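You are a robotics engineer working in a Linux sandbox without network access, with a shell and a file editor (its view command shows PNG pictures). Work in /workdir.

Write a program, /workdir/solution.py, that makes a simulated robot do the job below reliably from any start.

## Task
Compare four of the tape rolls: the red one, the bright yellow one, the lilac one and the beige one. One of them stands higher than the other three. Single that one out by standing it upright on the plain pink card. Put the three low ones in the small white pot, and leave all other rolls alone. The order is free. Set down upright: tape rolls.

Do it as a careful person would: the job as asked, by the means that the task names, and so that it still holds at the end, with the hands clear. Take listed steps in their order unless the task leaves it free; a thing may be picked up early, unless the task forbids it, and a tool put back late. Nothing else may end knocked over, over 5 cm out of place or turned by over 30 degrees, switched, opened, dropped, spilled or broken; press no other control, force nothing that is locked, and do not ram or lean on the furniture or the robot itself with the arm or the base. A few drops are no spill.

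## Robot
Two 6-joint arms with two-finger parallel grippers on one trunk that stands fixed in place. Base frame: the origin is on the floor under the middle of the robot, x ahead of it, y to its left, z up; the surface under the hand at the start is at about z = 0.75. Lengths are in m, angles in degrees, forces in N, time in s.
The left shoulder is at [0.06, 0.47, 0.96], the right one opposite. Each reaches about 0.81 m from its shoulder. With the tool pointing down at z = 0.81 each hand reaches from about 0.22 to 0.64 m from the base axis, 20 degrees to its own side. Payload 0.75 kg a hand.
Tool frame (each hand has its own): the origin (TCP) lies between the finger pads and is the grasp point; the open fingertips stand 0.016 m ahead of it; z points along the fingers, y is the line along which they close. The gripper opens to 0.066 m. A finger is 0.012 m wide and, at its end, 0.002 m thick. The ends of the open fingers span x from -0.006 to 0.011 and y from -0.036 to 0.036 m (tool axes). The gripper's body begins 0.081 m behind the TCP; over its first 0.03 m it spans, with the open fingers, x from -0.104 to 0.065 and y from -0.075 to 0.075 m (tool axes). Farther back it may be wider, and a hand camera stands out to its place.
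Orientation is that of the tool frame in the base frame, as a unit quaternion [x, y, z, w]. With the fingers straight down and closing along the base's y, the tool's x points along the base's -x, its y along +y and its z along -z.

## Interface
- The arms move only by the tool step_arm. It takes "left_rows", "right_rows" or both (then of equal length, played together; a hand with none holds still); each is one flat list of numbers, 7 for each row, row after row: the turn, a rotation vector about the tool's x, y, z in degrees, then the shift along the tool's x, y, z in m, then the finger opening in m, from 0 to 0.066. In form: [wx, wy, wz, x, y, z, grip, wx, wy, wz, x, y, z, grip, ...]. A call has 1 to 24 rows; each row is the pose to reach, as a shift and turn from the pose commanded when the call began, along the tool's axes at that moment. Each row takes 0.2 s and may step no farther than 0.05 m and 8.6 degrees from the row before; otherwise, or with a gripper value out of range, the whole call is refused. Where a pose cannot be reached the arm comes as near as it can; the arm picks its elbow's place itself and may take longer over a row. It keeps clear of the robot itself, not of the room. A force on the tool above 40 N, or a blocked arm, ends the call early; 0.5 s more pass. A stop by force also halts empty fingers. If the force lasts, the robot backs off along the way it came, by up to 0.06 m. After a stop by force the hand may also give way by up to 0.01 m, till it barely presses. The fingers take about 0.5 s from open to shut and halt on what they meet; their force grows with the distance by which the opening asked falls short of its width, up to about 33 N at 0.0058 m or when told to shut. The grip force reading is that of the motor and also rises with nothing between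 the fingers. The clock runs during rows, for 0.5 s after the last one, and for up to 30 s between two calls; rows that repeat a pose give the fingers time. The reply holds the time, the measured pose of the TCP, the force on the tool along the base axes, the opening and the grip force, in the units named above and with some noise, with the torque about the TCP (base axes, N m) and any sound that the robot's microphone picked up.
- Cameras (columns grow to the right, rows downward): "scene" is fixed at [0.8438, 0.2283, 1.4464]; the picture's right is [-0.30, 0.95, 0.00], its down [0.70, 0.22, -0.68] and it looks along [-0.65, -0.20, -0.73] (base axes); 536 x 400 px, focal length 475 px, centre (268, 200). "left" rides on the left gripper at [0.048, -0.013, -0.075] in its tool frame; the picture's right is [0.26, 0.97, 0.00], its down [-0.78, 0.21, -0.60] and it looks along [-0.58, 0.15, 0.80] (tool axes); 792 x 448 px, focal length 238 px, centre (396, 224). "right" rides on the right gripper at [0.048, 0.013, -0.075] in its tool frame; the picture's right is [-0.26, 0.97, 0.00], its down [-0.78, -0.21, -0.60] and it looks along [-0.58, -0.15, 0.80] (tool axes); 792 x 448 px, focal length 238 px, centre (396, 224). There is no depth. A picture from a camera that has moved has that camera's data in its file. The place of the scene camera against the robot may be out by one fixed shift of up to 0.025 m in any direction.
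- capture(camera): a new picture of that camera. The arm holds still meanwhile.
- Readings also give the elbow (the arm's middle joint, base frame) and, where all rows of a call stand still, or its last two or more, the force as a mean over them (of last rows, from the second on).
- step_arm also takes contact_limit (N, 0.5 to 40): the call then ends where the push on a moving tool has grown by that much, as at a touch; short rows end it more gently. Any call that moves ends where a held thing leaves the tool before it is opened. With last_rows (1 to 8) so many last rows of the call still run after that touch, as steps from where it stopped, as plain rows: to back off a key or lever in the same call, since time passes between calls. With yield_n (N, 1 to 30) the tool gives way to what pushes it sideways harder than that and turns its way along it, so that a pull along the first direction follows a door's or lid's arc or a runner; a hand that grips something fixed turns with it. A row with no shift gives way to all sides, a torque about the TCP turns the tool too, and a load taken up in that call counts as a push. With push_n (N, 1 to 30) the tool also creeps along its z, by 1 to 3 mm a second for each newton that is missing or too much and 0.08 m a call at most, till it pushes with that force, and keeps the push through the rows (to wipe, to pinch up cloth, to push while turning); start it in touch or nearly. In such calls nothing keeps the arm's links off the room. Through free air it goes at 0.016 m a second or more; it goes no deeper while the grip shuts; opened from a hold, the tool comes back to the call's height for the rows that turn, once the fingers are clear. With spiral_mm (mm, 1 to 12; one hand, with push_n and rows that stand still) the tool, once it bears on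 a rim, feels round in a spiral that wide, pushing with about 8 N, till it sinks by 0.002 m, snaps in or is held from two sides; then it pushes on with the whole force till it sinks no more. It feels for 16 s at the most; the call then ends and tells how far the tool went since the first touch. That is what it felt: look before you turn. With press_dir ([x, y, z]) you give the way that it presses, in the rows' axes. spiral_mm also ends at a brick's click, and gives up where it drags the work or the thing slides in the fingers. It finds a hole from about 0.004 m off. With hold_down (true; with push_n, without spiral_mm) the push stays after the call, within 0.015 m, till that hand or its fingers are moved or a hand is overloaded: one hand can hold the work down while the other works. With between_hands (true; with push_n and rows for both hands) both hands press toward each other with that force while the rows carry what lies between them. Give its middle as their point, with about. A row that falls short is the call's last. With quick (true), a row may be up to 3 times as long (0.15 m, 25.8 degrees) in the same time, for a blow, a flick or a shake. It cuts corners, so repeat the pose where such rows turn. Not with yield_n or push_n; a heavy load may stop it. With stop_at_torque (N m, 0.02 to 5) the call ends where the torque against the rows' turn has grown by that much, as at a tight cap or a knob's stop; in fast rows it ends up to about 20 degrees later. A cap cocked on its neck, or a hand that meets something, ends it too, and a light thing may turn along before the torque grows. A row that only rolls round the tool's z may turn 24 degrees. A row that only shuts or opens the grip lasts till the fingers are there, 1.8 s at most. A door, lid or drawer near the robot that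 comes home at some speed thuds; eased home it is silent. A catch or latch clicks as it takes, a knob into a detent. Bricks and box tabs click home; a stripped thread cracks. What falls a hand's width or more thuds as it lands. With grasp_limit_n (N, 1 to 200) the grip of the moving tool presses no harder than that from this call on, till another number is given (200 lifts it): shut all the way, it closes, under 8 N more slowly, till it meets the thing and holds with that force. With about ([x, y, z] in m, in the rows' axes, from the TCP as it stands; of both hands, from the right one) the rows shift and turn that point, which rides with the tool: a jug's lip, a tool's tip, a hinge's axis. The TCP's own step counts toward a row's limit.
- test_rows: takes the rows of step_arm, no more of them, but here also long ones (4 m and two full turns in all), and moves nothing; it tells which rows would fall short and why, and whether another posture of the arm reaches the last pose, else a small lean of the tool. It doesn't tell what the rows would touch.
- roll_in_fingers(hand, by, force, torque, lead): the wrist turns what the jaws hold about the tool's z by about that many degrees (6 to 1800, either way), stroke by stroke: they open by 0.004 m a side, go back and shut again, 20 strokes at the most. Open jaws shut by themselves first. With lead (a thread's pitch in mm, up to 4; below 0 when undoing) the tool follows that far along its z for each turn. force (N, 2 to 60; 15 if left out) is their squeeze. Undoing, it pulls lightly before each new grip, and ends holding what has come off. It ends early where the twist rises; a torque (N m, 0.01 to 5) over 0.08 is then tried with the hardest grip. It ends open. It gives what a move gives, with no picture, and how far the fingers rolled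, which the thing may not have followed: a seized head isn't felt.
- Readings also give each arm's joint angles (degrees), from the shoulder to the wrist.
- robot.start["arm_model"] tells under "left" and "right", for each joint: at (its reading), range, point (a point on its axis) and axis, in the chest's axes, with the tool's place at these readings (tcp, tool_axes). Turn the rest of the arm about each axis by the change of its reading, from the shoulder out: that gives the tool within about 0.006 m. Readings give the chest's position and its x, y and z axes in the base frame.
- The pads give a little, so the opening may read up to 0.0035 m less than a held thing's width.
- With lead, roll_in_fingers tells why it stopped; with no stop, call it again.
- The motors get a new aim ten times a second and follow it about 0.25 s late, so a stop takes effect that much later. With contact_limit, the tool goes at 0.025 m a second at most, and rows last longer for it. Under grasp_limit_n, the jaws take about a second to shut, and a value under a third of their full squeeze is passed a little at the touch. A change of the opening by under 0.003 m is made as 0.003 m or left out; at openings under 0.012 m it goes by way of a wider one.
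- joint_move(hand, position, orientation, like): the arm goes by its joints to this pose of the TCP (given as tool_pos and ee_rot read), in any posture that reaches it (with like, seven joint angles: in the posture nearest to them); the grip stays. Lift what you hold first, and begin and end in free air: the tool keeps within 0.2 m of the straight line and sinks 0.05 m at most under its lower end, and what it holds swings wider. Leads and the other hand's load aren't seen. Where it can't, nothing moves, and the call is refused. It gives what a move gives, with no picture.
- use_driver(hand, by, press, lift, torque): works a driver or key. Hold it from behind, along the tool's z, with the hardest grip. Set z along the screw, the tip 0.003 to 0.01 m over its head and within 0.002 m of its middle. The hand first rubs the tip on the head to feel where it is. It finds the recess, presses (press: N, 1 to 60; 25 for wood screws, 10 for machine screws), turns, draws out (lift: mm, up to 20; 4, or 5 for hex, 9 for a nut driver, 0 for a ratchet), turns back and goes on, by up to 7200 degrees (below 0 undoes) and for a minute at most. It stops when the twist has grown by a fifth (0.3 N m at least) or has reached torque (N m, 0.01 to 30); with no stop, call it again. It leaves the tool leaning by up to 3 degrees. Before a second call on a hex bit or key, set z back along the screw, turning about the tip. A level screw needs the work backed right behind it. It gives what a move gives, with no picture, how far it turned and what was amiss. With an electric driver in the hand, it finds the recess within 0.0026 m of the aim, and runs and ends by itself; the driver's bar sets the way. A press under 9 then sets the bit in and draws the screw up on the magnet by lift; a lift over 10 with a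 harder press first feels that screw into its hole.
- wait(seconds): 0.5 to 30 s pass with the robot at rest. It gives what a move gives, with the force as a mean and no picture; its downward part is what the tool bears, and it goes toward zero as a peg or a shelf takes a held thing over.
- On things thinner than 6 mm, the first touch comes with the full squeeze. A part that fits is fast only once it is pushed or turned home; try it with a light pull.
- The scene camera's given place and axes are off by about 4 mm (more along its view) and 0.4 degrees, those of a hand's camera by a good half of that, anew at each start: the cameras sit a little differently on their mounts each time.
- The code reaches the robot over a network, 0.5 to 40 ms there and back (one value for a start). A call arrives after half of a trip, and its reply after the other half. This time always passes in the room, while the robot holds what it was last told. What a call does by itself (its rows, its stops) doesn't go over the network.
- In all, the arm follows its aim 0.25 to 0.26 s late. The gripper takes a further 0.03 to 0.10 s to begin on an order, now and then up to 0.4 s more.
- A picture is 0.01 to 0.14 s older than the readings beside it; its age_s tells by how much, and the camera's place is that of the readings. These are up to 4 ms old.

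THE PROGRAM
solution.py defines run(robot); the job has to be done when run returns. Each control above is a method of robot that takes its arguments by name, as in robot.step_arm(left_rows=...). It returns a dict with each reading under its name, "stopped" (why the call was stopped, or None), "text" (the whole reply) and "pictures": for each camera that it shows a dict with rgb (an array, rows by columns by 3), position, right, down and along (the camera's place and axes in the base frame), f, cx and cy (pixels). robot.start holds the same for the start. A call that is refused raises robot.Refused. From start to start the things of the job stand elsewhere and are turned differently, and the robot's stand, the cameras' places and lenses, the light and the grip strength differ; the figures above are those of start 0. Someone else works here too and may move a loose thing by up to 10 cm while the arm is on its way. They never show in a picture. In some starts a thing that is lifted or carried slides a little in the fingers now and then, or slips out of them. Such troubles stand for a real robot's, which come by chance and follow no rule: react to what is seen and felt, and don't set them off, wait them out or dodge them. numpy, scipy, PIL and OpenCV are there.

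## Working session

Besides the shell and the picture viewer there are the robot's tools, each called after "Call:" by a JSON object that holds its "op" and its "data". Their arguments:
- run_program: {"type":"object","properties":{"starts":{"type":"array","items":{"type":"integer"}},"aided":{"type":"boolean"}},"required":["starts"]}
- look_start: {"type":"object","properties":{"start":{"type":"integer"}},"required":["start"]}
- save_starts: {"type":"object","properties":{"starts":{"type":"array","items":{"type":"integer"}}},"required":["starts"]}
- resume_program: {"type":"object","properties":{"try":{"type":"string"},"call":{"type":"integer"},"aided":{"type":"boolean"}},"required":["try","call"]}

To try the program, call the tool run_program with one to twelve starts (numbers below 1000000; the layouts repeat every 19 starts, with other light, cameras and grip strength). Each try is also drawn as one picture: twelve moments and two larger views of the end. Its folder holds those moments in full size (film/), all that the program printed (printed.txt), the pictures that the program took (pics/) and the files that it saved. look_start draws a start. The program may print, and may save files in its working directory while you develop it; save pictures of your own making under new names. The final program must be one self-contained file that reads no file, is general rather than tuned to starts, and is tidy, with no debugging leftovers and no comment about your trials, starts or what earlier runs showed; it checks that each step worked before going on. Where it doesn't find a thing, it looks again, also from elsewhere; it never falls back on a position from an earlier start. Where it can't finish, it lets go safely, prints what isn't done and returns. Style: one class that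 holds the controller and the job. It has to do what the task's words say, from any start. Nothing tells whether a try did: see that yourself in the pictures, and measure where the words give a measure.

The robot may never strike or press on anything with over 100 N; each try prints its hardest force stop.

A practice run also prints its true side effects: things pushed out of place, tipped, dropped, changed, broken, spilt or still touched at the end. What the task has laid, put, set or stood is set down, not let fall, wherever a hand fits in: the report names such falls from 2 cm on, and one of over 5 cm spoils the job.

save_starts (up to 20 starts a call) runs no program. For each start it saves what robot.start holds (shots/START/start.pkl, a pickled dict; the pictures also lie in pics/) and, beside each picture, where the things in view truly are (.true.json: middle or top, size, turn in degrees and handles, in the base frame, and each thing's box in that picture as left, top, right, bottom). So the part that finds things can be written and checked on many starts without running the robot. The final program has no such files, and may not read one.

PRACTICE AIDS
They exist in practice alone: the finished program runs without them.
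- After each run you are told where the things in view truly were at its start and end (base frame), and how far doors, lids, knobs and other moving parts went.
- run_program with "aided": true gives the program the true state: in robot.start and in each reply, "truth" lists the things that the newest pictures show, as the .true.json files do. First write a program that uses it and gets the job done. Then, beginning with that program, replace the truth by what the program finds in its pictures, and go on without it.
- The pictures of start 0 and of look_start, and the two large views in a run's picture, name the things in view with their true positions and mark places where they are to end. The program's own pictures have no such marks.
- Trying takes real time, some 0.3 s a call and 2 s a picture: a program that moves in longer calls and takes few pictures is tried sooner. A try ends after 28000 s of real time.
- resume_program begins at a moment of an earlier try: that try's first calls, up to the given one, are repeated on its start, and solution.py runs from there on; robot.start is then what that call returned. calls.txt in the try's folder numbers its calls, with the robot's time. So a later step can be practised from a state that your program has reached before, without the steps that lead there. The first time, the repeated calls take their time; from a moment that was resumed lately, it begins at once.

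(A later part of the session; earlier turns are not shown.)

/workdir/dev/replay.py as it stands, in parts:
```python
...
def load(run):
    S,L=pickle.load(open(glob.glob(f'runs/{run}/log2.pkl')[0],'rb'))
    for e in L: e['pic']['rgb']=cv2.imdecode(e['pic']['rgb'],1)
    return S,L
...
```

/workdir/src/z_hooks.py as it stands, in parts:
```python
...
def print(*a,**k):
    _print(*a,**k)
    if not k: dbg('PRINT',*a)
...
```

```bash
cd /workdir; cat src/b_job.py | head -430
```

```text
class RollSorter:
    """Controller and job. Rolls are pinched by their walls, which leaves the fingers room to follow them into the pot."""

    CLEAR = TABLE + POT_HEIGHT + 0.03  # what the hand carries passes over everything at this height
    LEANS = np.radians(np.arange(4, 42, 2))
    EASY_LEAN = np.radians(18.5)  # beyond this a roll is passed to the other hand by way of the table

    def __init__(self, robot):
        self.robot, self.state = robot, robot.start
        self.things, self.heights, self.potted, self.surveys = {}, {}, [], []
        self.scene_shift = np.zeros(3)
        self.arms = {hand: self.describe_arm(hand) for hand in ("left", "right")}
        for hand, arm in self.arms.items():
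            arm.aim = self.pose(hand)

    # ----- arms -----

    def describe_arm(self, hand):
        model, chest = self.robot.start["arm_model"][hand], np.array(self.robot.start["chest position"])
        points, tcp = np.array(model["point"])[JOINTS] + chest, np.array(model["tcp"]) + chest
        return SimpleNamespace(
            at=np.radians(model["at"])[JOINTS], range=np.radians(model["range"])[JOINTS], points=points, tcp=tcp,
            axes=unit(np.array(model["axis"])[JOINTS]), rot=Rotation.from_matrix(np.array(model["tool_axes"]).T).as_matrix(),
            shoulder=points[1], hand_length=np.linalg.norm(tcp - points[4]),
            span=np.linalg.norm(points[2] - points[1]) + np.linalg.norm(points[4] - points[2]) - 0.026,
            sag=np.radians([0, 0.8, 0.3, 0, 0, 0]), play=np.radians([0.17, 1.0, 0.42, 0.2, 0.25, 0.2]),
            offset=np.zeros(6), offset_doubt=np.diag(np.radians([0.5, 1.2, 1.2, 4, 1.5, 3]) ** 2),
            eagerness=0.45, mount=None, grip=OPEN, held=None, parked=False)

    def forward(self, hand, q):
        """Place, attitude and Jacobian of the tool at these joint angles."""
        arm = self.arms[hand]
        rot, shift, axes, points = np.eye(3), np.zeros(3), [], []
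        for axis, point, step in zip(arm.axes, arm.points, turn(arm.axes * (q - arm.at)[:, None])):
            axes.append(rot @ axis)
            points.append(rot @ point + shift)
            shift = shift + rot @ (point - step @ point)
            rot = rot @ step
        tcp = rot @ arm.tcp + shift
        return tcp, rot @ arm.rot, np.vstack([np.cross(axes, tcp - points).T, np.transpose(axes)])

    def inverse(self, hand, pos, rot, q):
        low, high = self.arms[hand].range.T
        for _ in range(40):
            p, r, jac = self.forward(hand, q)
            error = np.r_[pos - p, rotvec(rot @ r.T)]
            if np.abs(error).max() < 2e-5:
                break
            step = np.linalg.solve(jac.T @ jac + 1e-5 * np.eye(6), jac.T @ error)
            q = np.clip(q + step * min(1.0, 0.4 / np.abs(step).max()), low + 0.06, high - 0.06)
        return q

    def joints(self, hand):
        """The joint readings, refined by the finer reading of the tool's place."""
        q = np.radians(self.state[hand + "_joint angles"])[JOINTS]
        pos, _, jac = self.forward(hand, q)
        miss = self.state[hand + "_tool_pos"] - pos
        return q + np.linalg.lstsq(np.vstack([5 * jac[:3], np.eye(6)]), np.r_[5 * miss, np.zeros(6)], rcond=None)[0]

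    def pose(self, hand):
        return np.array(self.state[hand + "_tool_pos"]), self.forward(hand, self.joints(hand))[1]

    def skew(self, hand, q):
        """The turn from the attitude that is read to the true one."""
        return turn(self.forward(hand, q)[2][3:] @ self.arms[hand].offset)

    def true_pose(self, hand):
        pos, rot = self.pose(hand)
        return pos, self.skew(hand, self.joints(hand)) @ rot

    def width(self, hand):
        return self.state[hand + "_width"]

    def send(self, hand, aims):
        """Plays poses as rows."""
        arm, poses = self.arms[hand], []
        pos, rot = arm.aim
        for p, r in aims:
            spin = rotvec(rot.T @ r)
            n = int(max(np.linalg.norm(p - pos) / 0.048, np.linalg.norm(spin) / np.radians(8.2))) + 1
            poses += [(pos + (p - pos) * k / n, rot @ turn(spin * k / n)) for k in range(1, n + 1)]
            pos, rot = p, r
        for first in range(0, len(poses), 24):
            batch, (pos, rot) = poses[first:first + 24], arm.aim
            rows = [float(v) for p, r in batch for v in (*np.degrees(rotvec(rot.T @ r)), *(rot.T @ (p - pos)), arm.grip)]
            self.state = self.robot.step_arm(**{hand + "_rows": rows})
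            arm.aim = self.pose(hand) if self.state["stopped"] else batch[-1]
            if self.state["stopped"]:
                arm.eagerness = 1.0  # a stop changes how the joints sag
                raise RuntimeError(self.state["stopped"])

    def move(self, hand, path, pace=0.04, learn=True):
        """Goes along straight lines through true poses, aiming each joint ahead by its sag and friction; gives the miss."""
        arm = self.arms[hand]
        arm.parked = False
        q, (pos, rot) = self.joints(hand), self.pose(hand)
        lag = q - self.inverse(hand, *arm.aim, q)
        run, anchor, aims = np.zeros(6), q, []
        for goal, true_rot in path:
            goal_rot = self.skew(hand, self.inverse(hand, goal, true_rot, q)).T @ true_rot
            spin = rotvec(rot.T @ goal_rot)
            n = int(1.5 * max(np.linalg.norm(goal - pos) / pace, np.linalg.norm(spin) / np.radians(7))) + 1
            for s in np.arange(1, n + 1) / n:
                s = s * s * (3 - 2 * s)
                q = self.inverse(hand, pos + (goal - pos) * s, rot @ turn(spin * s), q)
                change = q - anchor
                moving = np.abs(change) > np.radians([0.05, 0.05, 0.08, 0.2, 0.15, 0.3])
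                run = np.where(moving, np.where(run * change > 0, run, 0) + change, run)
                anchor = np.where(moving, q, anchor)
                lag = np.where(moving, arm.sag - np.sign(change) * arm.play, lag)
                aims.append(self.forward(hand, anchor - lag)[:2])
            pos, rot = goal, goal_rot
        elbow = self.joints(hand)[2]
        self.send(hand, aims)
        if min(elbow, q[2]) < np.radians(42) and abs(elbow - q[2]) > np.radians(10):
            self.state = self.robot.wait(seconds=0.5)  # a stretched arm takes longer to settle
        if learn:
            miss = np.clip(self.joints(hand) - anchor, -0.022 * arm.eagerness, 0.022 * arm.eagerness) * (np.abs(run) > np.radians(0.5))
            arm.sag = arm.sag + arm.eagerness * miss
            arm.play = np.clip(arm.play - 0.45 * (1 - arm.eagerness) * miss * np.sign(run), 0.001, 0.03)
            arm.eagerness = 0.5 * arm.eagerness + 0.225
        self.check_hold(hand)
        return self.pose(hand)[0] - pos

    def set_grip(self, hand, width):
        self.arms[hand].grip = width
        self.send(hand, [self.arms[hand].aim])

    def raised(self, hand, pos, rot, level):
        """The same pose, lifted where needed till the fingertips and what they hold are above the level."""
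        held = self.arms[hand].held
        lowest = pos[2] + (rot @ (foot(held) if held else TIP))[2]
        return pos + max(0.0, level - lowest) * UP, rot

    def travel(self, hand, pos, rot):
        """Goes up, across above everything on the table, and down; the other arm makes way first."""
        self.park("left" if hand == "right" else "right")
        path = [self.raised(hand, *self.true_pose(hand), self.CLEAR), self.raised(hand, pos, rot, self.CLEAR), (pos, rot)]
        return self.move(hand, path)

    def park(self, hand):
        arm = self.arms[hand]
        if arm.parked:
            return
        pos = np.array([0.27, np.copysign(0.36, arm.shoulder[1]), 1.0])
        rot = attitude(self.bearing(hand, pos), 0)
        here, here_rot = self.raised(hand, *self.true_pose(hand), self.CLEAR)
        if here[2] < 0.95:
            self.move(hand, [(here, here_rot), (here + 0.06 * (unit(pos - here) + UP), here_rot)])
        try:
            self.state = self.robot.joint_move(hand=hand, position=pos.tolist(), orientation=Rotation.from_matrix(rot).as_quat().tolist())
            arm.aim = self.pose(hand) if self.state["stopped"] else (pos, rot)
        except self.robot.Refused:
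            self.move(hand, [(pos, rot)])
        arm.parked = True

    # ----- choosing hands and attitudes -----

    def bearing(self, hand, pos):
        x, y = pos[:2] - self.arms[hand].shoulder[:2]
        return np.arctan2(y, x)

    def nearest_hand(self, pos):
        return min(self.arms, key=lambda hand: apart(self.arms[hand].shoulder, pos))

    def reaches(self, hand, pos, rot, spare=0.0):
        arm = self.arms[hand]
        return np.linalg.norm(pos - arm.hand_length * rot[:, 2] - arm.shoulder) <= arm.span - spare

    def clearance(self, pos, rot, width, names):
        """Least gap between the hand and the things other than the named ones."""
        points = pos + np.vstack([fingers(width, np.arange(0, 0.1, 0.005)), BODY]) @ rot.T
        others = [t for t in self.things.values() if t.name not in names and t.height > 0]
        return min([np.maximum(apart(points, t.top) - RADIUS[t.name], points[:, 2] - t.top[2]).min() for t in others], default=1.0)

    def grasp(self, name, side, lean):
        """How a roll sits in the tool frame when its wall is pinched at this lean, with its middle to this side."""
        height = self.heights[name]
        bite = min(0.016, height - 0.005)
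        top = TIP + [-0.06 * bite, side * (RADIUS[name] + HOLE[name]) / 2, -bite]
        return SimpleNamespace(name=name, side=side, height=height, top=top, axis=attitude(0, lean).T @ UP)

    def attitude_at(self, hand, place, hold, spare=0.0):
        """An attitude in which the hand takes or leaves a roll at a place, clear of the neighbours, or None."""
        low = np.r_[place.top[:2], TABLE + 0.02 * (place.name == "pot")]
        tips = [0] if spare else [0, 3, 6, 9]  # where the reach runs short, the roll may tip a little
        for tip, swing in product(np.radians(tips), np.radians([0, 15, -15, 30, -30, 45, -45, 60, -60])):
            rot = attitude(self.bearing(hand, low) + swing, max(lean_of(hold), 0) + tip)
            pos = low - rot @ foot(hold)
            if (self.reaches(hand, pos + (self.CLEAR - low[2]) * UP, rot, spare)
                    and self.clearance(pos, rot, ASTRIDE, (place.name, hold.name)) > 0.004 + 0.5 * spare):
                return rot
        return None

    def easiest_grasp(self, hand, roll, target):
        """The least lean at which the hand gets to both places, with its grasp."""
        for lean, side in product(self.LEANS, np.sign(self.arms[hand].shoulder[1]) * np.array([SIDE, -SIDE])):
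            hold = self.grasp(roll.name, side, lean)
            if all(self.attitude_at(hand, place, hold, spare=0.006) is not None for place in (roll, target)):
                return lean, hand, hold, target
        return np.inf, hand, None, target

    def plan(self, name, goal):
        """Hand, grasp and destination for a roll: the goal, or a free spot from which the other hand can take it there."""
        roll, target = self.things[name], self.things[goal]
        best = min((self.easiest_grasp(hand, roll, target) for hand in self.arms), key=lambda way: way[0])
        giver, taker = self.nearest_hand(roll.top), self.nearest_hand(target.top)
        if best[0] > self.EASY_LEAN and best[1] != taker or best[0] > self.EASY_LEAN and giver != taker:
            for spot in self.free_spots(name)[:1]:
                relay = max(self.easiest_grasp(giver, roll, spot)[0], self.easiest_grasp(taker, SimpleNamespace(name=name, top=spot.top), target)[0])
                if relay < best[0] - 0.06 and giver != taker:
                    best = self.easiest_grasp(giver, roll, spot)
        if best[2] is None:
            raise RuntimeError(f"no hand gets from the {name} roll to the {goal}")
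        return best[1:]

    # ----- seeing -----

    def look_at_scene(self):
        picture = self.robot.capture(camera="scene")["pictures"]["scene"]
        view = make_view(picture, picture["position"] + self.scene_shift, np.array([picture[k] for k in ("right", "down", "along")]))
        view.hand = None
        return view

    def look(self, hand):
        """A view from a hand's camera, placed by the true attitude, with the fingers and what they hold masked."""
        arm, picture = self.arms[hand], self.robot.capture(camera=hand)["pictures"][hand]
        (pos, rot), width = self.pose(hand), self.width(hand)
        eye, axes = rot.T @ (picture["position"] - pos), np.array([picture[k] for k in ("right", "down", "along")]) @ rot
        if arm.mount is None and width > 0.05:
            shift, quality = mount_error(make_view(picture, eye, axes), width)
            arm.mount = shift if quality > 0.7 else None
        eye, rot = eye + (0 if arm.mount is None else arm.mount), self.true_pose(hand)[1]
        parts = [finger(width, side, [0, 0.06]).reshape(-1, 3) for side in (-1, 1)]
        parts += [np.array(list(product((-0.024, 0.029), side * (width / 2 + np.array([0.004, 0.028])), (-0.047, -0.08)))) for side in (-1, 1)]
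        view = make_view(picture, pos + rot @ eye, axes @ rot.T, [pos + part @ rot.T for part in parts])
        view.hand = hand
        if arm.held:
            self.measure_held(view)
        return view

    def measure_held(self, view):
        """Follows how the roll sits in the fingers, where it may have slid or swung."""
        held, (pos, rot) = self.arms[view.hand].held, self.true_pose(view.hand)
        swings = [turn([0, angle, 0]) for angle in np.radians([0, 12, -12, 25, -25])]
        starts = [(pos + rot @ (TIP + swing @ (held.top - TIP + [0, 0, slide])), rot @ swing @ held.axis)
                  for slide in (0, 0.004, -0.004) for swing in swings]
        roll = best_fit(view, held.name, starts, held.height, enough=0.7, tilt=0.05, floor=0.004)
        held.match = roll.match
        if roll.match > 0.6 and roll.colour > 0.6:
            held.top, held.axis = rot.T @ (roll.top - pos), rot.T @ roll.axis
        hide(view, pos + outline(held) @ rot.T)

    def level_view(self, view, thing):
        """Learns the joints' offsets from the lean with which an upright thing appears, and turns the view by them."""
        arm, q, pos = self.arms[view.hand], self.joints(view.hand), self.pose(view.hand)[0]
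        slopes, lean = self.forward(view.hand, q)[2][3:5], np.cross(thing.axis, UP)[:2]
        doubt = arm.offset_doubt + np.radians(0.15) ** 2 * np.eye(6)
        weight = np.linalg.inv(slopes @ doubt @ slopes.T + (thing.doubt ** 2 + np.radians(0.5) ** 2) * np.eye(2))
        if lean @ weight @ lean < 20:
            gain, before = doubt @ slopes.T @ weight, self.skew(view.hand, q)
            arm.offset, arm.offset_doubt = arm.offset + gain @ lean, doubt - gain @ slopes @ doubt
            change = self.skew(view.hand, q) @ before.T
            view.eye, view.axes, thing.top = pos + change @ (view.eye - pos), view.axes @ change.T, pos + change @ (thing.top - pos)

    def find(self, view, name, middle, half):
        """The card, the pot or an upright roll in this part of the table, or None."""
        if name == "card":
            return find_card(view, middle, half)
        heights = [POT_HEIGHT] if name == "pot" else [self.heights[name]] if name in self.heights else TRIAL_HEIGHTS
        rated = []
        for height in heights:
            for top, score in ring_candidates(view, name, middle, half, TABLE + height):
                if view.hand:
                    starts = [(top + shift, UP) for shift in [0, *(0.15 * RADIUS[name] * circle(6))]]
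                    thing = best_fit(view, name, starts, height, tilt=0.01, floor=0.002)
                else:
                    thing = fit(view, name, top, height, tilt=0.003, floor=0.0002)
                standing = abs(thing.top[2] - height - TABLE) < 0.008 + 0.1 * apart(thing.top, view.eye) and thing.axis[2] > 0.98
                if standing and thing.seen > 0.35 and thing.colour > 0.6 and thing.match > (0.5 if view.hand else 0.4) and thing.match + score > 1.15:
                    rated.append((thing.match + score + thing.colour + 0.3 * thing.seen, thing))
                    if thing.match > 0.7:
                        break
        if not rated:
            return None
        thing = max(rated, key=lambda pair: pair[0])[1]
        if view.hand is None:
            return thing
        if thing.seen > 0.85 and not self.arms[view.hand].held:
            leaning = fit(view, name, thing.top, thing.height, tilt=0.08, reach=0.003)
            if leaning.match > max(0.7, thing.match - 0.05):
                thing = leaning
                self.level_view(view, thing)
        return fit(view, name, thing.top, thing.height, reach=0.003)

    def track(self, view, name):
        """Finds a thing again near where it was, and notes where it is now."""
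        thing = self.find(view, name, self.things[name].top[:2], 0.13)
        if thing:
            self.things[name] = thing
        return thing

    def view_from_above(self, hand, place, back=0.0, level=0.03):
        """Points the fingers at a place from above everything, or at a point this much short of it, and looks."""
        arm, yaw = self.arms[hand], self.bearing(hand, place)
        aside = 0.045 * arm.held.side if arm.held else 0.0  # so that the held roll does not cover the place
        for lean in self.LEANS[self.LEANS >= (min(lean_of(arm.held), 0.5) - 0.02 if arm.held else 0)]:
            rot = attitude(yaw, lean)
            tip = place + turn([0, 0, yaw]) @ [-back, aside, 0] - rot[:, 2] * (self.CLEAR + level - place[2]) / np.cos(lean)
            pos, rot = self.raised(hand, tip - rot @ TIP, rot, self.CLEAR)
            if self.reaches(hand, pos, rot, spare=0.003):
                arm.grip = arm.grip if arm.held else OPEN
                self.travel(hand, pos, rot)
                return self.look(hand)
        raise RuntimeError(f"the {hand} hand does not reach that far")

    def inspect(self, name, hand=None, back=0.0):
        """Looks at a thing from close by; gives the view, or None where the thing is not there."""
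        for _ in range(4):
            place = self.things[name].top
            near = [h for h, arm in self.arms.items() if arm.held or not arm.parked and apart(arm.shoulder, place) < 0.66]
            view = self.view_from_above(hand or (near + [self.nearest_hand(place)])[0], place, back)
            if not self.track(view, name):
                return None
            if apart(self.things[name].top, place) < 0.04:
                return view
        return None

    def search(self, name, back=0.0):
        """Finds a thing: where it was last, in the fixed camera's picture, then by looking over the table with the hands."""
        view = name in self.things and self.inspect(name, back=back)
        if view:
            return view
        for hand in self.arms:
            self.park(hand)
        for lookout in [None] + list(product((0.36, 0.5), (-0.24, -0.08, 0.08, 0.24))):
            if lookout is None:
                thing = self.find(self.look_at_scene(), name, *AREA)
            else:
                view = self.view_from_above(self.nearest_hand(lookout), np.r_[lookout, TABLE], level=0.06)
                thing = self.find(view, name, lookout, 0.16)
            if thing:
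                self.things[name] = thing
                view = self.inspect(name, back=back)
                if view:
                    return view
        self.things.pop(name, None)
        raise RuntimeError(f"the {name} {'roll ' * (name in ROLLS)}is nowhere to be seen")

    def room(self, view, middle, half):
        """Points of the table and how far the bare top extends round each; what is out of sight counts as bare."""
        points, rgb, free = overhead(view, middle, half, TABLE)
        bare = (likeness(view, cv2.blur(rgb, (3, 3)), "table") > 0.5) & (rgb.mean(2) > 0.4 * view.level)
        bare = cv2.morphologyEx((bare | (cv2.erode(free, np.ones((3, 3))) == 0)).astype(np.uint8), cv2.MORPH_CLOSE, np.ones((3, 3)))
        return points, CELL * cv2.distanceTransform(np.pad(bare, 1), cv2.DIST_L2, 5)[1:-1, 1:-1]

    def free_spots(self, name):
        """Bare places on the table, away from everything; first those that both hands reach best."""
        maps = [self.room(view, (0.38, 0.0), (0.22, 0.34)) for view in self.surveys]
        points = maps[0][0][::5, ::5].reshape(-1, 3)
        gaps = [apart(points, t.top) - RADIUS[t.name] - 0.02 * (t.name == "pot") for t in self.things.values() if t.name != name]
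        room = np.min([room[::5, ::5].ravel() for _, room in maps] + gaps, 0)
        far = np.max([apart(points, arm.shoulder) for arm in self.arms.values()], 0)
        cost = np.maximum(far, 0.58) + 0.1 * far - 2 * np.minimum(room, 0.065)
        return [SimpleNamespace(name="spot", top=points[i], height=0.0) for i in np.argsort(cost) if room[i] > 0.04]

    # ----- handling rolls -----

    def check_hold(self, hand):
        arm = self.arms[hand]
        if arm.held and self.width(hand) < 0.002:
            raise RuntimeError(f"the {arm.held.name} roll is no longer in the fingers")

    def close_in(self, hand, name, hold, gaps):
        """Comes down over a thing by stages, looking at each, and begins anew if it moves; gives the attitude."""
        arm = self.arms[hand]
        for _ in range(4):
            if not self.inspect(name, hand):
                raise RuntimeError(f"the {name} is not where it was")
            rot = self.attitude_at(hand, self.things[name], hold)
            if rot is None:
                raise RuntimeError(f"the {hand} hand no longer gets to the {name}")
            if name == "pot":
                rot = max((rot @ turn([tip * hold.side, 0, 0]) for tip in np.radians([0, 5, 10, 15])), key=lambda r: self.pot_entry(hold, r)[0])
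            arm.grip = arm.grip if arm.held else ASTRIDE
            for gap, slack in zip(gaps, (0.012, 0.005)):
                top = self.things[name].top
                pos = top + gap * UP - rot @ (foot(hold) if arm.held else hold.top)
                if gap == gaps[0]:
                    self.travel(hand, pos, rot)
                else:
                    self.move(hand, [(pos, rot)], pace=0.012)
                found = self.track(self.look(hand), name)
                if not found or apart(found.top, top) > slack:
                    break
            else:
                return rot
        raise RuntimeError(f"the {name} does not keep still")

    def pick(self, hand, hold):
        """Sets the fingertips astride the roll's wall, pinches it and lifts."""
        arm, name, bite = self.arms[hand], hold.name, TIP[2] - hold.top[2]
        rot = self.close_in(hand, name, hold, (bite + 0.03, bite + 0.01))
        roll = self.things[name]
        if self.move(hand, [(roll.top - rot @ hold.top, rot)], pace=0.008, learn=False)[2] > 0.005:
            raise RuntimeError(f"the fingertips did not pass the top of the {name} roll")
        self.set_grip(hand, SHUT)
        if not 0.002 < self.width(hand) < LOOSE:
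            raise RuntimeError(f"the fingers have no hold on the {name} roll")
        pos, rot = self.true_pose(hand)
        hold.top[2], hold.axis, hold.table = rot[:, 2] @ (roll.top - pos), rot.T @ UP, roll.top[2] - roll.height
        arm.held = hold
        del self.things[name]
        self.move(hand, [(pos + 0.02 * UP, rot)], pace=0.012)
        self.look(hand)

    def let_go(self, hand, opening):
        """Opens the fingers so far and draws them up."""
        self.arms[hand].held = None
        self.set_grip(hand, opening)
        pos, rot = self.true_pose(hand)
        self.move(hand, [self.raised(hand, pos, rot, max(self.CLEAR, pos[2] + 0.01))], pace=0.025)

    def set_down(self, hand, target):
        """Stands the held roll on the card or on a free spot of the table."""
        held = self.arms[hand].held
        if target.name == "card":
            rot = self.close_in(hand, "card", held, (0.04,))
```

```bash
cd /workdir; sed -n 425,600p src/b_job.py; cat src/z_hooks.py; cat dev/ed.py; cat dev/rep.sh; cat dev/show2.py; cat dev/replay.py
```

```text
    def set_down(self, hand, target):
        """Stands the held roll on the card or on a free spot of the table."""
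        held = self.arms[hand].held
        if target.name == "card":
            rot = self.close_in(hand, "card", held, (0.04,))
            place = self.things["card"].top
        else:
            place, rot = target.top, self.attitude_at(hand, target, held)
            if rot is None:
                raise RuntimeError("the free spot is out of reach")
            self.travel(hand, place + 0.05 * UP - rot @ foot(held), rot)
            view = self.look(hand)
            if self.room(view, place[:2], 0.05)[1][25, 25] < 0.028:
                self.surveys.append(view)
                raise RuntimeError("the free spot is not free")
        place = np.r_[place[:2], held.table]
        for gap in (0.01, -0.002):
            self.move(hand, [(place + gap * UP - rot @ foot(held), rot)], pace=0.008 + gap, learn=gap > 0)
        self.things[held.name] = SimpleNamespace(name=held.name, top=place + held.height * UP, axis=UP, height=held.height)
        self.let_go(hand, 0.022)

    def pot_entry(self, hold, rot):
        """How deep the held roll's foot goes into the pot before it meets the stack or the fingers the rim, and how far off the middle."""
        hand, roll = ((points - foot(hold)) @ rot.T for points in (fingers(LOOSE, np.arange(0, 0.07, 0.001)), outline(hold)))
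        shifts = np.array(list(product(np.arange(-0.009, 0.0095, 0.001), np.arange(-0.009, 0.0095, 0.001), [0])))
        shifts = shifts[apart(roll, -shifts[:, None]).max(1) < HOLE["pot"] - 0.0045]
        depths = np.where(apart(hand, -shifts[:, None]) > HOLE["pot"] - 0.002, hand[:, 2], 1).min(1)
        depths = np.minimum(depths, POT_DEPTH - sum(self.heights[name] for name in self.potted) + roll[:, 2].min())
        best = np.argmax(depths - 0.1 * apart(shifts, UP))
        return depths[best], shifts[best]

    def put_in_pot(self, hand):
        """Lowers the held roll into the pot, onto the stack or as far as the fingers fit, and lets go."""
        held = self.arms[hand].held
        rot = self.close_in(hand, "pot", held, (0.028, 0.012))
        depth, shift = self.pot_entry(held, rot)
        rim = self.things["pot"].top + shift
        for down in np.linspace(0, depth, 4):
            if self.move(hand, [(rim - down * UP - rot @ foot(held), rot)], pace=0.008, learn=down < 0.6 * depth)[2] > 0.005 and down:
                if down < 0.02:
                    raise RuntimeError(f"the {held.name} roll does not go into the pot")
                break
        self.find(self.look(hand), "pot", rim[:2], 0.13)
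        self.let_go(hand, LOOSE)
        if not self.lies_in_pot(held.name):
            raise RuntimeError(f"the {held.name} roll is not to be seen in the pot")

    def lies_in_pot(self, name):
        """Looks whether this roll is the top of the stack in the pot, and notes it."""
        view, pot = self.search("pot"), self.things["pot"]
        top = pot.top - (POT_DEPTH - sum(self.heights[n] for n in self.potted + [name])) * UP
        shares = []
        for dx, dy in product(np.linspace(-0.008, 0.008, 5), repeat=2):
            ring = top + [dx, dy, 0] + 0.019 * circle(32)
            at_rim = ring + (view.eye - ring) * (pot.top[2] - top[2]) / (view.eye[2] - top[2])
            shares.append(share_of_colour(view, ring[apart(at_rim, pot.top) < HOLE["pot"] - 0.002], name))
        self.share = max(shares)
        if max(shares) > 0.6:
            self.potted.append(name)
        return name in self.potted

    def stands_on_card(self, name):
        """Looks whether the roll stands upright with its whole foot on the card."""
        view, roll = self.search(name), self.things[name]
        if apart(roll.top, self.things["card"].top) > 0.13:
            return False
        hide(view, outline(roll))
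        card = self.track(view, "card")
        return bool(card) and np.all(np.abs((roll.top - card.top) @ turn([0, 0, card.yaw]))[:2] < CARD / 2 - RADIUS[name] - 0.003)

    def put_aside(self, hand):
        """Stands the held roll on the best free spot that this hand reaches."""
        held = self.arms[hand].held
        spot = next((spot for spot in self.free_spots(held.name) if self.attitude_at(hand, spot, held, spare=0.003) is not None), None)
        if spot is None:
            raise RuntimeError("there is no free spot on the table")
        self.set_down(hand, spot)

    def deliver(self, name, goal):
        """One try at bringing a roll to its goal, by way of a free spot where one hand cannot do it alone."""
        for _ in range(4):
            hand, target = next((hand for hand, arm in self.arms.items() if arm.held), None), self.things[goal]
            if hand is None:
                hand, hold, target = self.plan(name, goal)
                self.pick(hand, hold)
            elif self.arms[hand].held.name != name or self.attitude_at(hand, target, self.arms[hand].held) is None:
                self.put_aside(hand)
                continue
            if target.name == "pot":
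                return self.put_in_pot(hand)
            self.set_down(hand, target)
            if target.name == "card":
                return None
        raise RuntimeError(f"the {name} roll has not reached the {goal}")

    def recover(self, name, goal):
        """After a failed step: draws back, and finds the roll and its goal anew."""
        for hand, arm in self.arms.items():
            if not arm.parked and (arm.held is None or self.width(hand) < 0.002):
                self.let_go(hand, LOOSE if arm.held else min(arm.grip + LOOSE, OPEN))
        self.search(goal)
        if not any(arm.held for arm in self.arms.values()) and not (goal == "pot" and self.lies_in_pot(name)):
            self.search(name)

    # ----- the job -----

    def compare(self):
        """Finds everything, measures the four rolls from close by and names the tall one."""
        for hand in self.arms:
            self.park(hand)
        scene = self.look_at_scene()
        sighted = {name: self.find(scene, name, *AREA) for name in ROLLS + ("pot", "card")}
        self.things = {name: thing for name, thing in sighted.items() if thing}
        for name in sorted(sighted, key=lambda n: (sighted[n] is None, sighted[n].top[1] if sighted[n] else 0)):
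            if name != "card" or sighted[name] is None:
                view, thing = self.search(name, back=0.045), self.things[name]
            if name in ROLLS:
                self.heights[name] = fit(view, name, thing.top, thing.height, rise=0.01).height
                thing.height = self.heights[name]
        self.scene_shift = np.median([self.things[n].top - sighted[n].top for n in ROLLS if sighted[n]] or [np.zeros(3)], 0) * [1, 1, 0]
        for thing in sighted.values():
            if thing and thing.height:
                hide(scene, outline(thing))
        scene.eye = scene.eye + self.scene_shift
        self.surveys.append(scene)
        order = sorted(ROLLS, key=self.heights.get)
        print("Heights in mm:", ", ".join(f"{name} {1000 * self.heights[name]:.0f}" for name in order))
        if self.heights[order[-1]] - self.heights[order[-2]] < 0.005:
            raise RuntimeError("no roll stands clearly higher than the others")
        return order[-1]

    def bring(self, name, goal):
        """Brings a roll to its goal, with new tries after mishaps; says whether it is seen there."""
        for attempt in range(6):
            try:
                if attempt:
                    self.recover(name, goal)
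                if name not in self.potted:
                    self.deliver(name, goal)
                if name in self.potted or goal == "card" and self.stands_on_card(name):
                    return True
            except RuntimeError as trouble:
                print(f"Trouble with the {name} roll: {trouble}.")
        return False

    def work(self):
        tall = self.compare()
        pot = self.things["pot"].top
        for name in sorted((n for n in ROLLS if n != tall), key=lambda n: apart(self.things[n].top, self.arms[self.nearest_hand(pot)].shoulder)):
            if not self.bring(name, "pot"):
                print(f"Not done: the {name} roll is not in the pot.")
        if not self.bring(tall, "card"):
            print(f"Not done: the {tall} roll does not stand on the card.")
        for hand in self.arms:
            self.park(hand)


def run(robot):
    RollSorter(robot).work()


# ---- development hooks ----
import pickle, time, traceback
np.set_printoptions(linewidth=250, suppress=True, precision=4)
NAMES={'beige':'wide map tape roll','card':'pink journalling card','pot':'small white pot','red':'spare red tape roll','lilac':'spare lilac tape roll','yellow':'spare mustard tape roll'}
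LOG=[]; TRUTH={}
def dbg(*a):
    with open('dbg.txt','a') as f: print(*a,file=f)
class Proxy:
    def __init__(s,r): s.r=r; s.start=r.start; s.Refused=r.Refused; s.job=None; s.n=0; s.note(r.start)
    def note(s,rep):
        for t in rep.get('truth') or []:
            n={b:a for a,b in NAMES.items()}.get(t['name'])
            if n: TRUTH[n]=t
    def __getattr__(s,k):
        def call(**a):
            rep=getattr(s.r,k)(**a); s.n+=1; s.note(rep); j=s.job
            if k=='capture':
                c=a['camera']; LOG.append(dict(cam=c,n=s.n,pic=rep['pictures'][c],truth=dict(TRUTH),state={k:v for k,v in j.state.items() if k not in('pictures','truth','text','arm_model')},
                    job=pickle.dumps({k:v for k,v in j.__dict__.items() if k not in('robot','state')}),name=' '.join(f.name for f in traceback.extract_stack()[-5:-2])))
                dbg('  PIC',len(LOG)-1,c,'call',s.n)
            elif 'sound' in rep.get('text','') or 'heard' in rep.get('text',''): dbg('  SOUND',[l for l in rep['text'].split('\n') if 'sound' in l or 'heard' in l])
            return rep
        return call
def tr(n):
    t=TRUTH.get(n)
    return '' if not t or 'centre' not in t else 'T %s %s tilt %s z %s'%(n,t['centre'],t['tilt'],t['foot_top_z'])
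class Dev(RollSorter):
    cur=None
    def move(s,h,path,**k):
        try: return RollSorter.move(s,h,path,**k)
        finally:
            p,R=s.true_pose(h); a=s.arms[h]; st=s.state
            dbg(h,'t',st['t'],'goal',path[-1][0],'err',((p-path[-1][0])*1e3).round(1),np.degrees(rotvec(R@path[-1][1].T)).round(1),'F',st[h+'_contact_force'],'w',st[h+'_width'],
                'elb',st[h+'_joint angles'][3],tr(s.cur),st['stopped'] or '')
    def set_grip(s,h,w):
        RollSorter.set_grip(s,h,w); dbg('GRIP',h,w,'->',s.width(h),'t',s.state['t'],tr(s.cur),tr('pot'))
    def find(s,v,n,m,hf):
        t0=time.time(); q=RollSorter.find(s,v,n,m,hf)
        T=TRUTH.get(n); d=''
        if q and T and 'centre' in T: d='dT %s'%((q.top-np.r_[T['centre'][:2],T['foot_top_z'][1]])*1e3).round(1)
        dbg('  find',n,'None' if not q else '%s h %.4f match %.2f seen %.2f col %.2f'%(q.top,q.height,q.match,q.seen,getattr(q,'colour',1)),d,
            'skew %s'%np.degrees(rotvec(s.skew(v.hand,s.joints(v.hand)))).round(1) if v.hand else '','cpu %.2f'%(time.time()-t0))
        return q
    def measure_held(s,v):
        RollSorter.measure_held(s,v); h=s.arms[v.hand].held; R=s.true_pose(v.hand)[1]
        dbg('  held',(h.top*1e3).round(1),'axis',np.degrees((R@h.axis)[:2]).round(1),'match %.2f'%h.match)
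    def plan(s,n,g):
        t0=time.time(); r=RollSorter.plan(s,n,g); dbg('PLAN',n,r[0],'lean %.0f'%np.degrees(lean_of(r[1])),'side',r[1].side,r[2].name,r[2].top,'cpu %.2f'%(time.time()-t0)); return r
    def let_go(s,h,o):
        held=s.arms[h].held
        if held:
            dbg('RELEASE',tr(held.name),tr('pot') if o==LOOSE else '', 'entry %s'%(s.pot_entry(held,s.true_pose(h)[1]),) if o==LOOSE else '')
        RollSorter.let_go(s,h,o)
    def lies_in_pot(s,n):
        r=RollSorter.lies_in_pot(s,n); dbg('INPOT',n,r,'%.2f'%s.share,tr(n),tr('pot')); return r
    def bring(s,n,g):
        s.cur=n; dbg('=== BRING',n,g); return RollSorter.bring(s,n,g)
_print=print
def print(*a,**k):
    _print(*a,**k)
    if not k: dbg('PRINT',*a)
def run(robot):
    p=Proxy(robot); j=p.job=Dev(p)
    try: j.work()
    finally:
        for e in LOG: e['pic']=dict(e['pic'],rgb=cv2.imencode('.png',e['pic']['rgb'])[1])
        pickle.dump((dict(robot.start,pictures=None),LOG),open('log2.pkl','wb'))
class Src:
    def __init__(s,p): s.p='/workdir/src/'+p; s.t=open(s.p).read()
    def rep(s,a,b):
        assert s.t.count(a)==1,(s.t.count(a),a); s.t=s.t.replace(a,b); return s
    def between(s,start,end,new):
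        assert s.t.count(start)==1,(s.t.count(start),start)
        i=s.t.index(start); j=s.t.index(end,i+1); s.t=s.t[:i]+new+s.t[j:]; return s
    def save(s): open(s.p,'w').write(s.t)
#!/bin/bash
# summary of runs with prefix $1 ; $2 = extra pattern
cd /workdir
for d in runs/$1_start*; do echo "## $d"; grep -h "PRINT\|PLAN\|SOUND${2:+\\|$2}" $d/dbg.txt | sed 's/  */ /g;s/\[ /[/g' | cut -c1-${3:-150}; done
from common import *
S,L=pickle.load(open(glob.glob(f'runs/{sys.argv[1]}/log2.pkl')[0],'rb')); idx=eval(sys.argv[2]) if len(sys.argv)>2 else range(len(L)); cols=int(sys.argv[3]) if len(sys.argv)>3 else 5
full=len(sys.argv)>4
ims=[]
for i in idx:
    if i>=len(L): break
    e=L[i]; im=cv2.imdecode(e['pic']['rgb'],1)
    if full: im=cv2.resize(im,(792,448)) if e['cam']!='scene' else cv2.copyMakeBorder(cv2.resize(im,(600,448)),0,0,0,192,0)
    else: im=im[0:260,240:556].copy() if e['cam']!='scene' else cv2.resize(im,(316,260))
    cv2.putText(im,f"{i} {e.get('name','')[-30:]}",(3,14),0,.45,(0,255,255),1,cv2.LINE_AA); ims.append(im)
sheet(ims,cols)
from common import *
import clean as C, types
def load(run):
    S,L=pickle.load(open(glob.glob(f'runs/{run}/log2.pkl')[0],'rb'))
    for e in L: e['pic']['rgb']=cv2.imdecode(e['pic']['rgb'],1)
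    return S,L
def job_at(S,e):
    rb=types.SimpleNamespace(start=S,capture=lambda camera:{'pictures':{camera:e['pic']}})
    j=C.RollSorter.__new__(C.RollSorter); j.__dict__.update(pickle.loads(e['job'])); j.robot=rb; j.state=e['state']; return j
```

```bash
cd /workdir; cat dev/common.py | head -40; python3 - <<'E'
import pickle,numpy as np
np.set_printoptions(precision=2,suppress=True)
for i in range(19):
    S=pickle.load(open(f'shots/{i}/start.pkl','rb')); p=S['pictures']['scene']
    print(i,np.array(p['position']),np.array(p['along']),p['f'],S['left_tool_pos'],S['right_tool_pos'])
E
python3 dev/show2.py 014_start2 "range(0,12)" 3 full
```

```text
import pickle,numpy as np,cv2,sys,json,glob
sys.path.insert(0,'/workdir/dev')
np.set_printoptions(linewidth=220,suppress=True,precision=2)
NAMES={'beige':'wide map tape roll','card':'pink journalling card','pot':'small white pot','red':'spare red tape roll','lilac':'spare lilac tape roll','yellow':'spare mustard tape roll'}
from scipy.spatial.transform import Rotation
def toolpose(e,h=None):
    h=h or e['cam']; s=e['state']
    return np.array(s[h+'_tool_pos']),Rotation.from_quat(s[h+'_ee_rot']).as_matrix(),s[h+'_width']
def crop(V,view,rgb,r,size=260,half=None):
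    pts,found,good=r.dbg[:3]; px=V.project(view,pts); c=(px.max(0)+px.min(0))/2; half=half or max(16,np.ptp(px,axis=0).max()*.62)
    k=size/2/half; Mx=np.array([[k,0,size/2-k*c[0]],[0,k,size/2-k*c[1]]])
    im=cv2.warpAffine(rgb,Mx,(size,size),flags=cv2.INTER_CUBIC)
    for p,g in zip(px,good):
        q=(Mx@np.r_[p,1]*16).round().astype(int); cv2.circle(im,tuple(q),12,(0,255,0) if g else (255,0,255),-1,cv2.LINE_AA,4)
    return im
def sheet(ims,cols,out='pics/a.png'):
    ims=list(ims); ims+=[np.zeros_like(ims[0])]*(-len(ims)%cols)
    cv2.imwrite(out,np.vstack([np.hstack(ims[i:i+cols]) for i in range(0,len(ims),cols)])[...,::-1])
def calib(V,L):
    out={}
    for h in ('left','right'):
        S=[]
        for e in L:
            if e['cam']==h and e['state'][h+'_width']>.06:
                t,R,w=toolpose(e); p=e['pic']; v=V.make_view(p); v.eye=R.T@(p['position']-t); v.axes=v.axes@R
                s,q=V.mount_error(v,w)
                if q>.7: S.append(s)
        if S: out[h]=np.median(S,0); out[h+'sd']=np.std(S,0)
    return out
def handview(V,e,cal):
    t,R,w=toolpose(e); p=e['pic']
    return V.make_view(p,eye=p['position']+R@cal[e['cam']],hidden=[t+V.finger(w,s,[0,.06]).reshape(-1,3)@R.T for s in(-1,1)])
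0 [0.84 0.23 1.45] [-0.65 -0.2  -0.73] 474.6 [0.263, 0.1239, 1.0707] [0.34, -0.0967, 1.0298]
1 [0.85 0.11 1.46] [-0.7  -0.14 -0.7 ] 485.0 [0.3274, 0.1349, 1.0402] [0.3219, -0.1467, 1.0431]
2 [0.39 0.67 1.36] [-0.19 -0.77 -0.61] 481.0 [0.3298, 0.1299, 1.0053] [0.3343, -0.1138, 1.0053]
3 [0.32 0.66 1.34] [-0.01 -0.83 -0.55] 510.6 [0.2677, 0.1124, 1.0837] [0.3259, -0.1382, 1.0285]
4 [0.7  0.19 1.54] [-0.49 -0.25 -0.83] 500.6 [0.3271, 0.1352, 1.0061] [0.3342, -0.117, 1.006]
5 [ 0.83 -0.19  1.51] [-0.6   0.2  -0.77] 510.2 [0.334, 0.1184, 1.0464] [0.3121, -0.1676, 1.1083]
6 [0.84 0.23 1.53] [-0.61 -0.27 -0.74] 549.5 [0.3345, 0.1167, 1.0065] [0.3152, -0.1621, 1.1]
7 [0.91 0.01 1.47] [-0.72 -0.06 -0.69] 490.4 [0.3459, 0.0758, 1.0052] [0.354, -0.223, 1.0675]
8 [ 1.1  -0.17  1.71] [-0.67  0.15 -0.73] 549.5 [0.3318, 0.1243, 1.0347] [0.3663, -0.2018, 1.0458]
9 [0.46 0.63 1.35] [-0.16 -0.8  -0.58] 480.3 [0.3106, 0.1707, 1.0681] [0.3191, -0.1548, 1.0798]
10 [-0.11  0.41  1.51] [ 0.45 -0.53 -0.72] 546.1 [0.3749, 0.1854, 1.0072] [0.3363, -0.1096, 1.0451]
11 [ 0.87 -0.54  1.78] [-0.45  0.46 -0.76] 549.5 [0.2703, 0.1051, 1.0757] [0.3358, -0.1132, 1.0528]
12 [0.8  0.28 1.5 ] [-0.56 -0.3  -0.77] 478.3 [0.3216, 0.1481, 1.0362] [0.3427, -0.0899, 1.0058]
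13 [ 0.87 -0.22  1.82] [-0.52  0.25 -0.82] 549.5 [0.3101, 0.1717, 1.0856] [0.3325, -0.1213, 1.0061]
14 [0.69 0.02 1.53] [-0.57 -0.1  -0.82] 494.0 [0.3293, 0.1297, 1.0429] [0.3574, -0.2168, 1.0616]
15 [ 0.69 -0.27  1.55] [-0.43  0.37 -0.82] 492.4 [0.3117, 0.1683, 1.0983] [0.3171, -0.1585, 1.0554]
16 [0.67 0.29 1.58] [-0.39 -0.34 -0.85] 472.0 [0.3281, 0.1349, 1.0058] [0.3219, -0.1468, 1.0062]
17 [ 0.81 -0.31  1.49] [-0.58  0.38 -0.72] 511.6 [0.332, 0.1229, 1.0059] [0.3269, -0.1364, 1.0062]
18 [0.72 0.24 1.55] [-0.45 -0.32 -0.83] 458.2 [0.2844, 0.0595, 1.0478] [0.3154, -0.1613, 1.0511]
```

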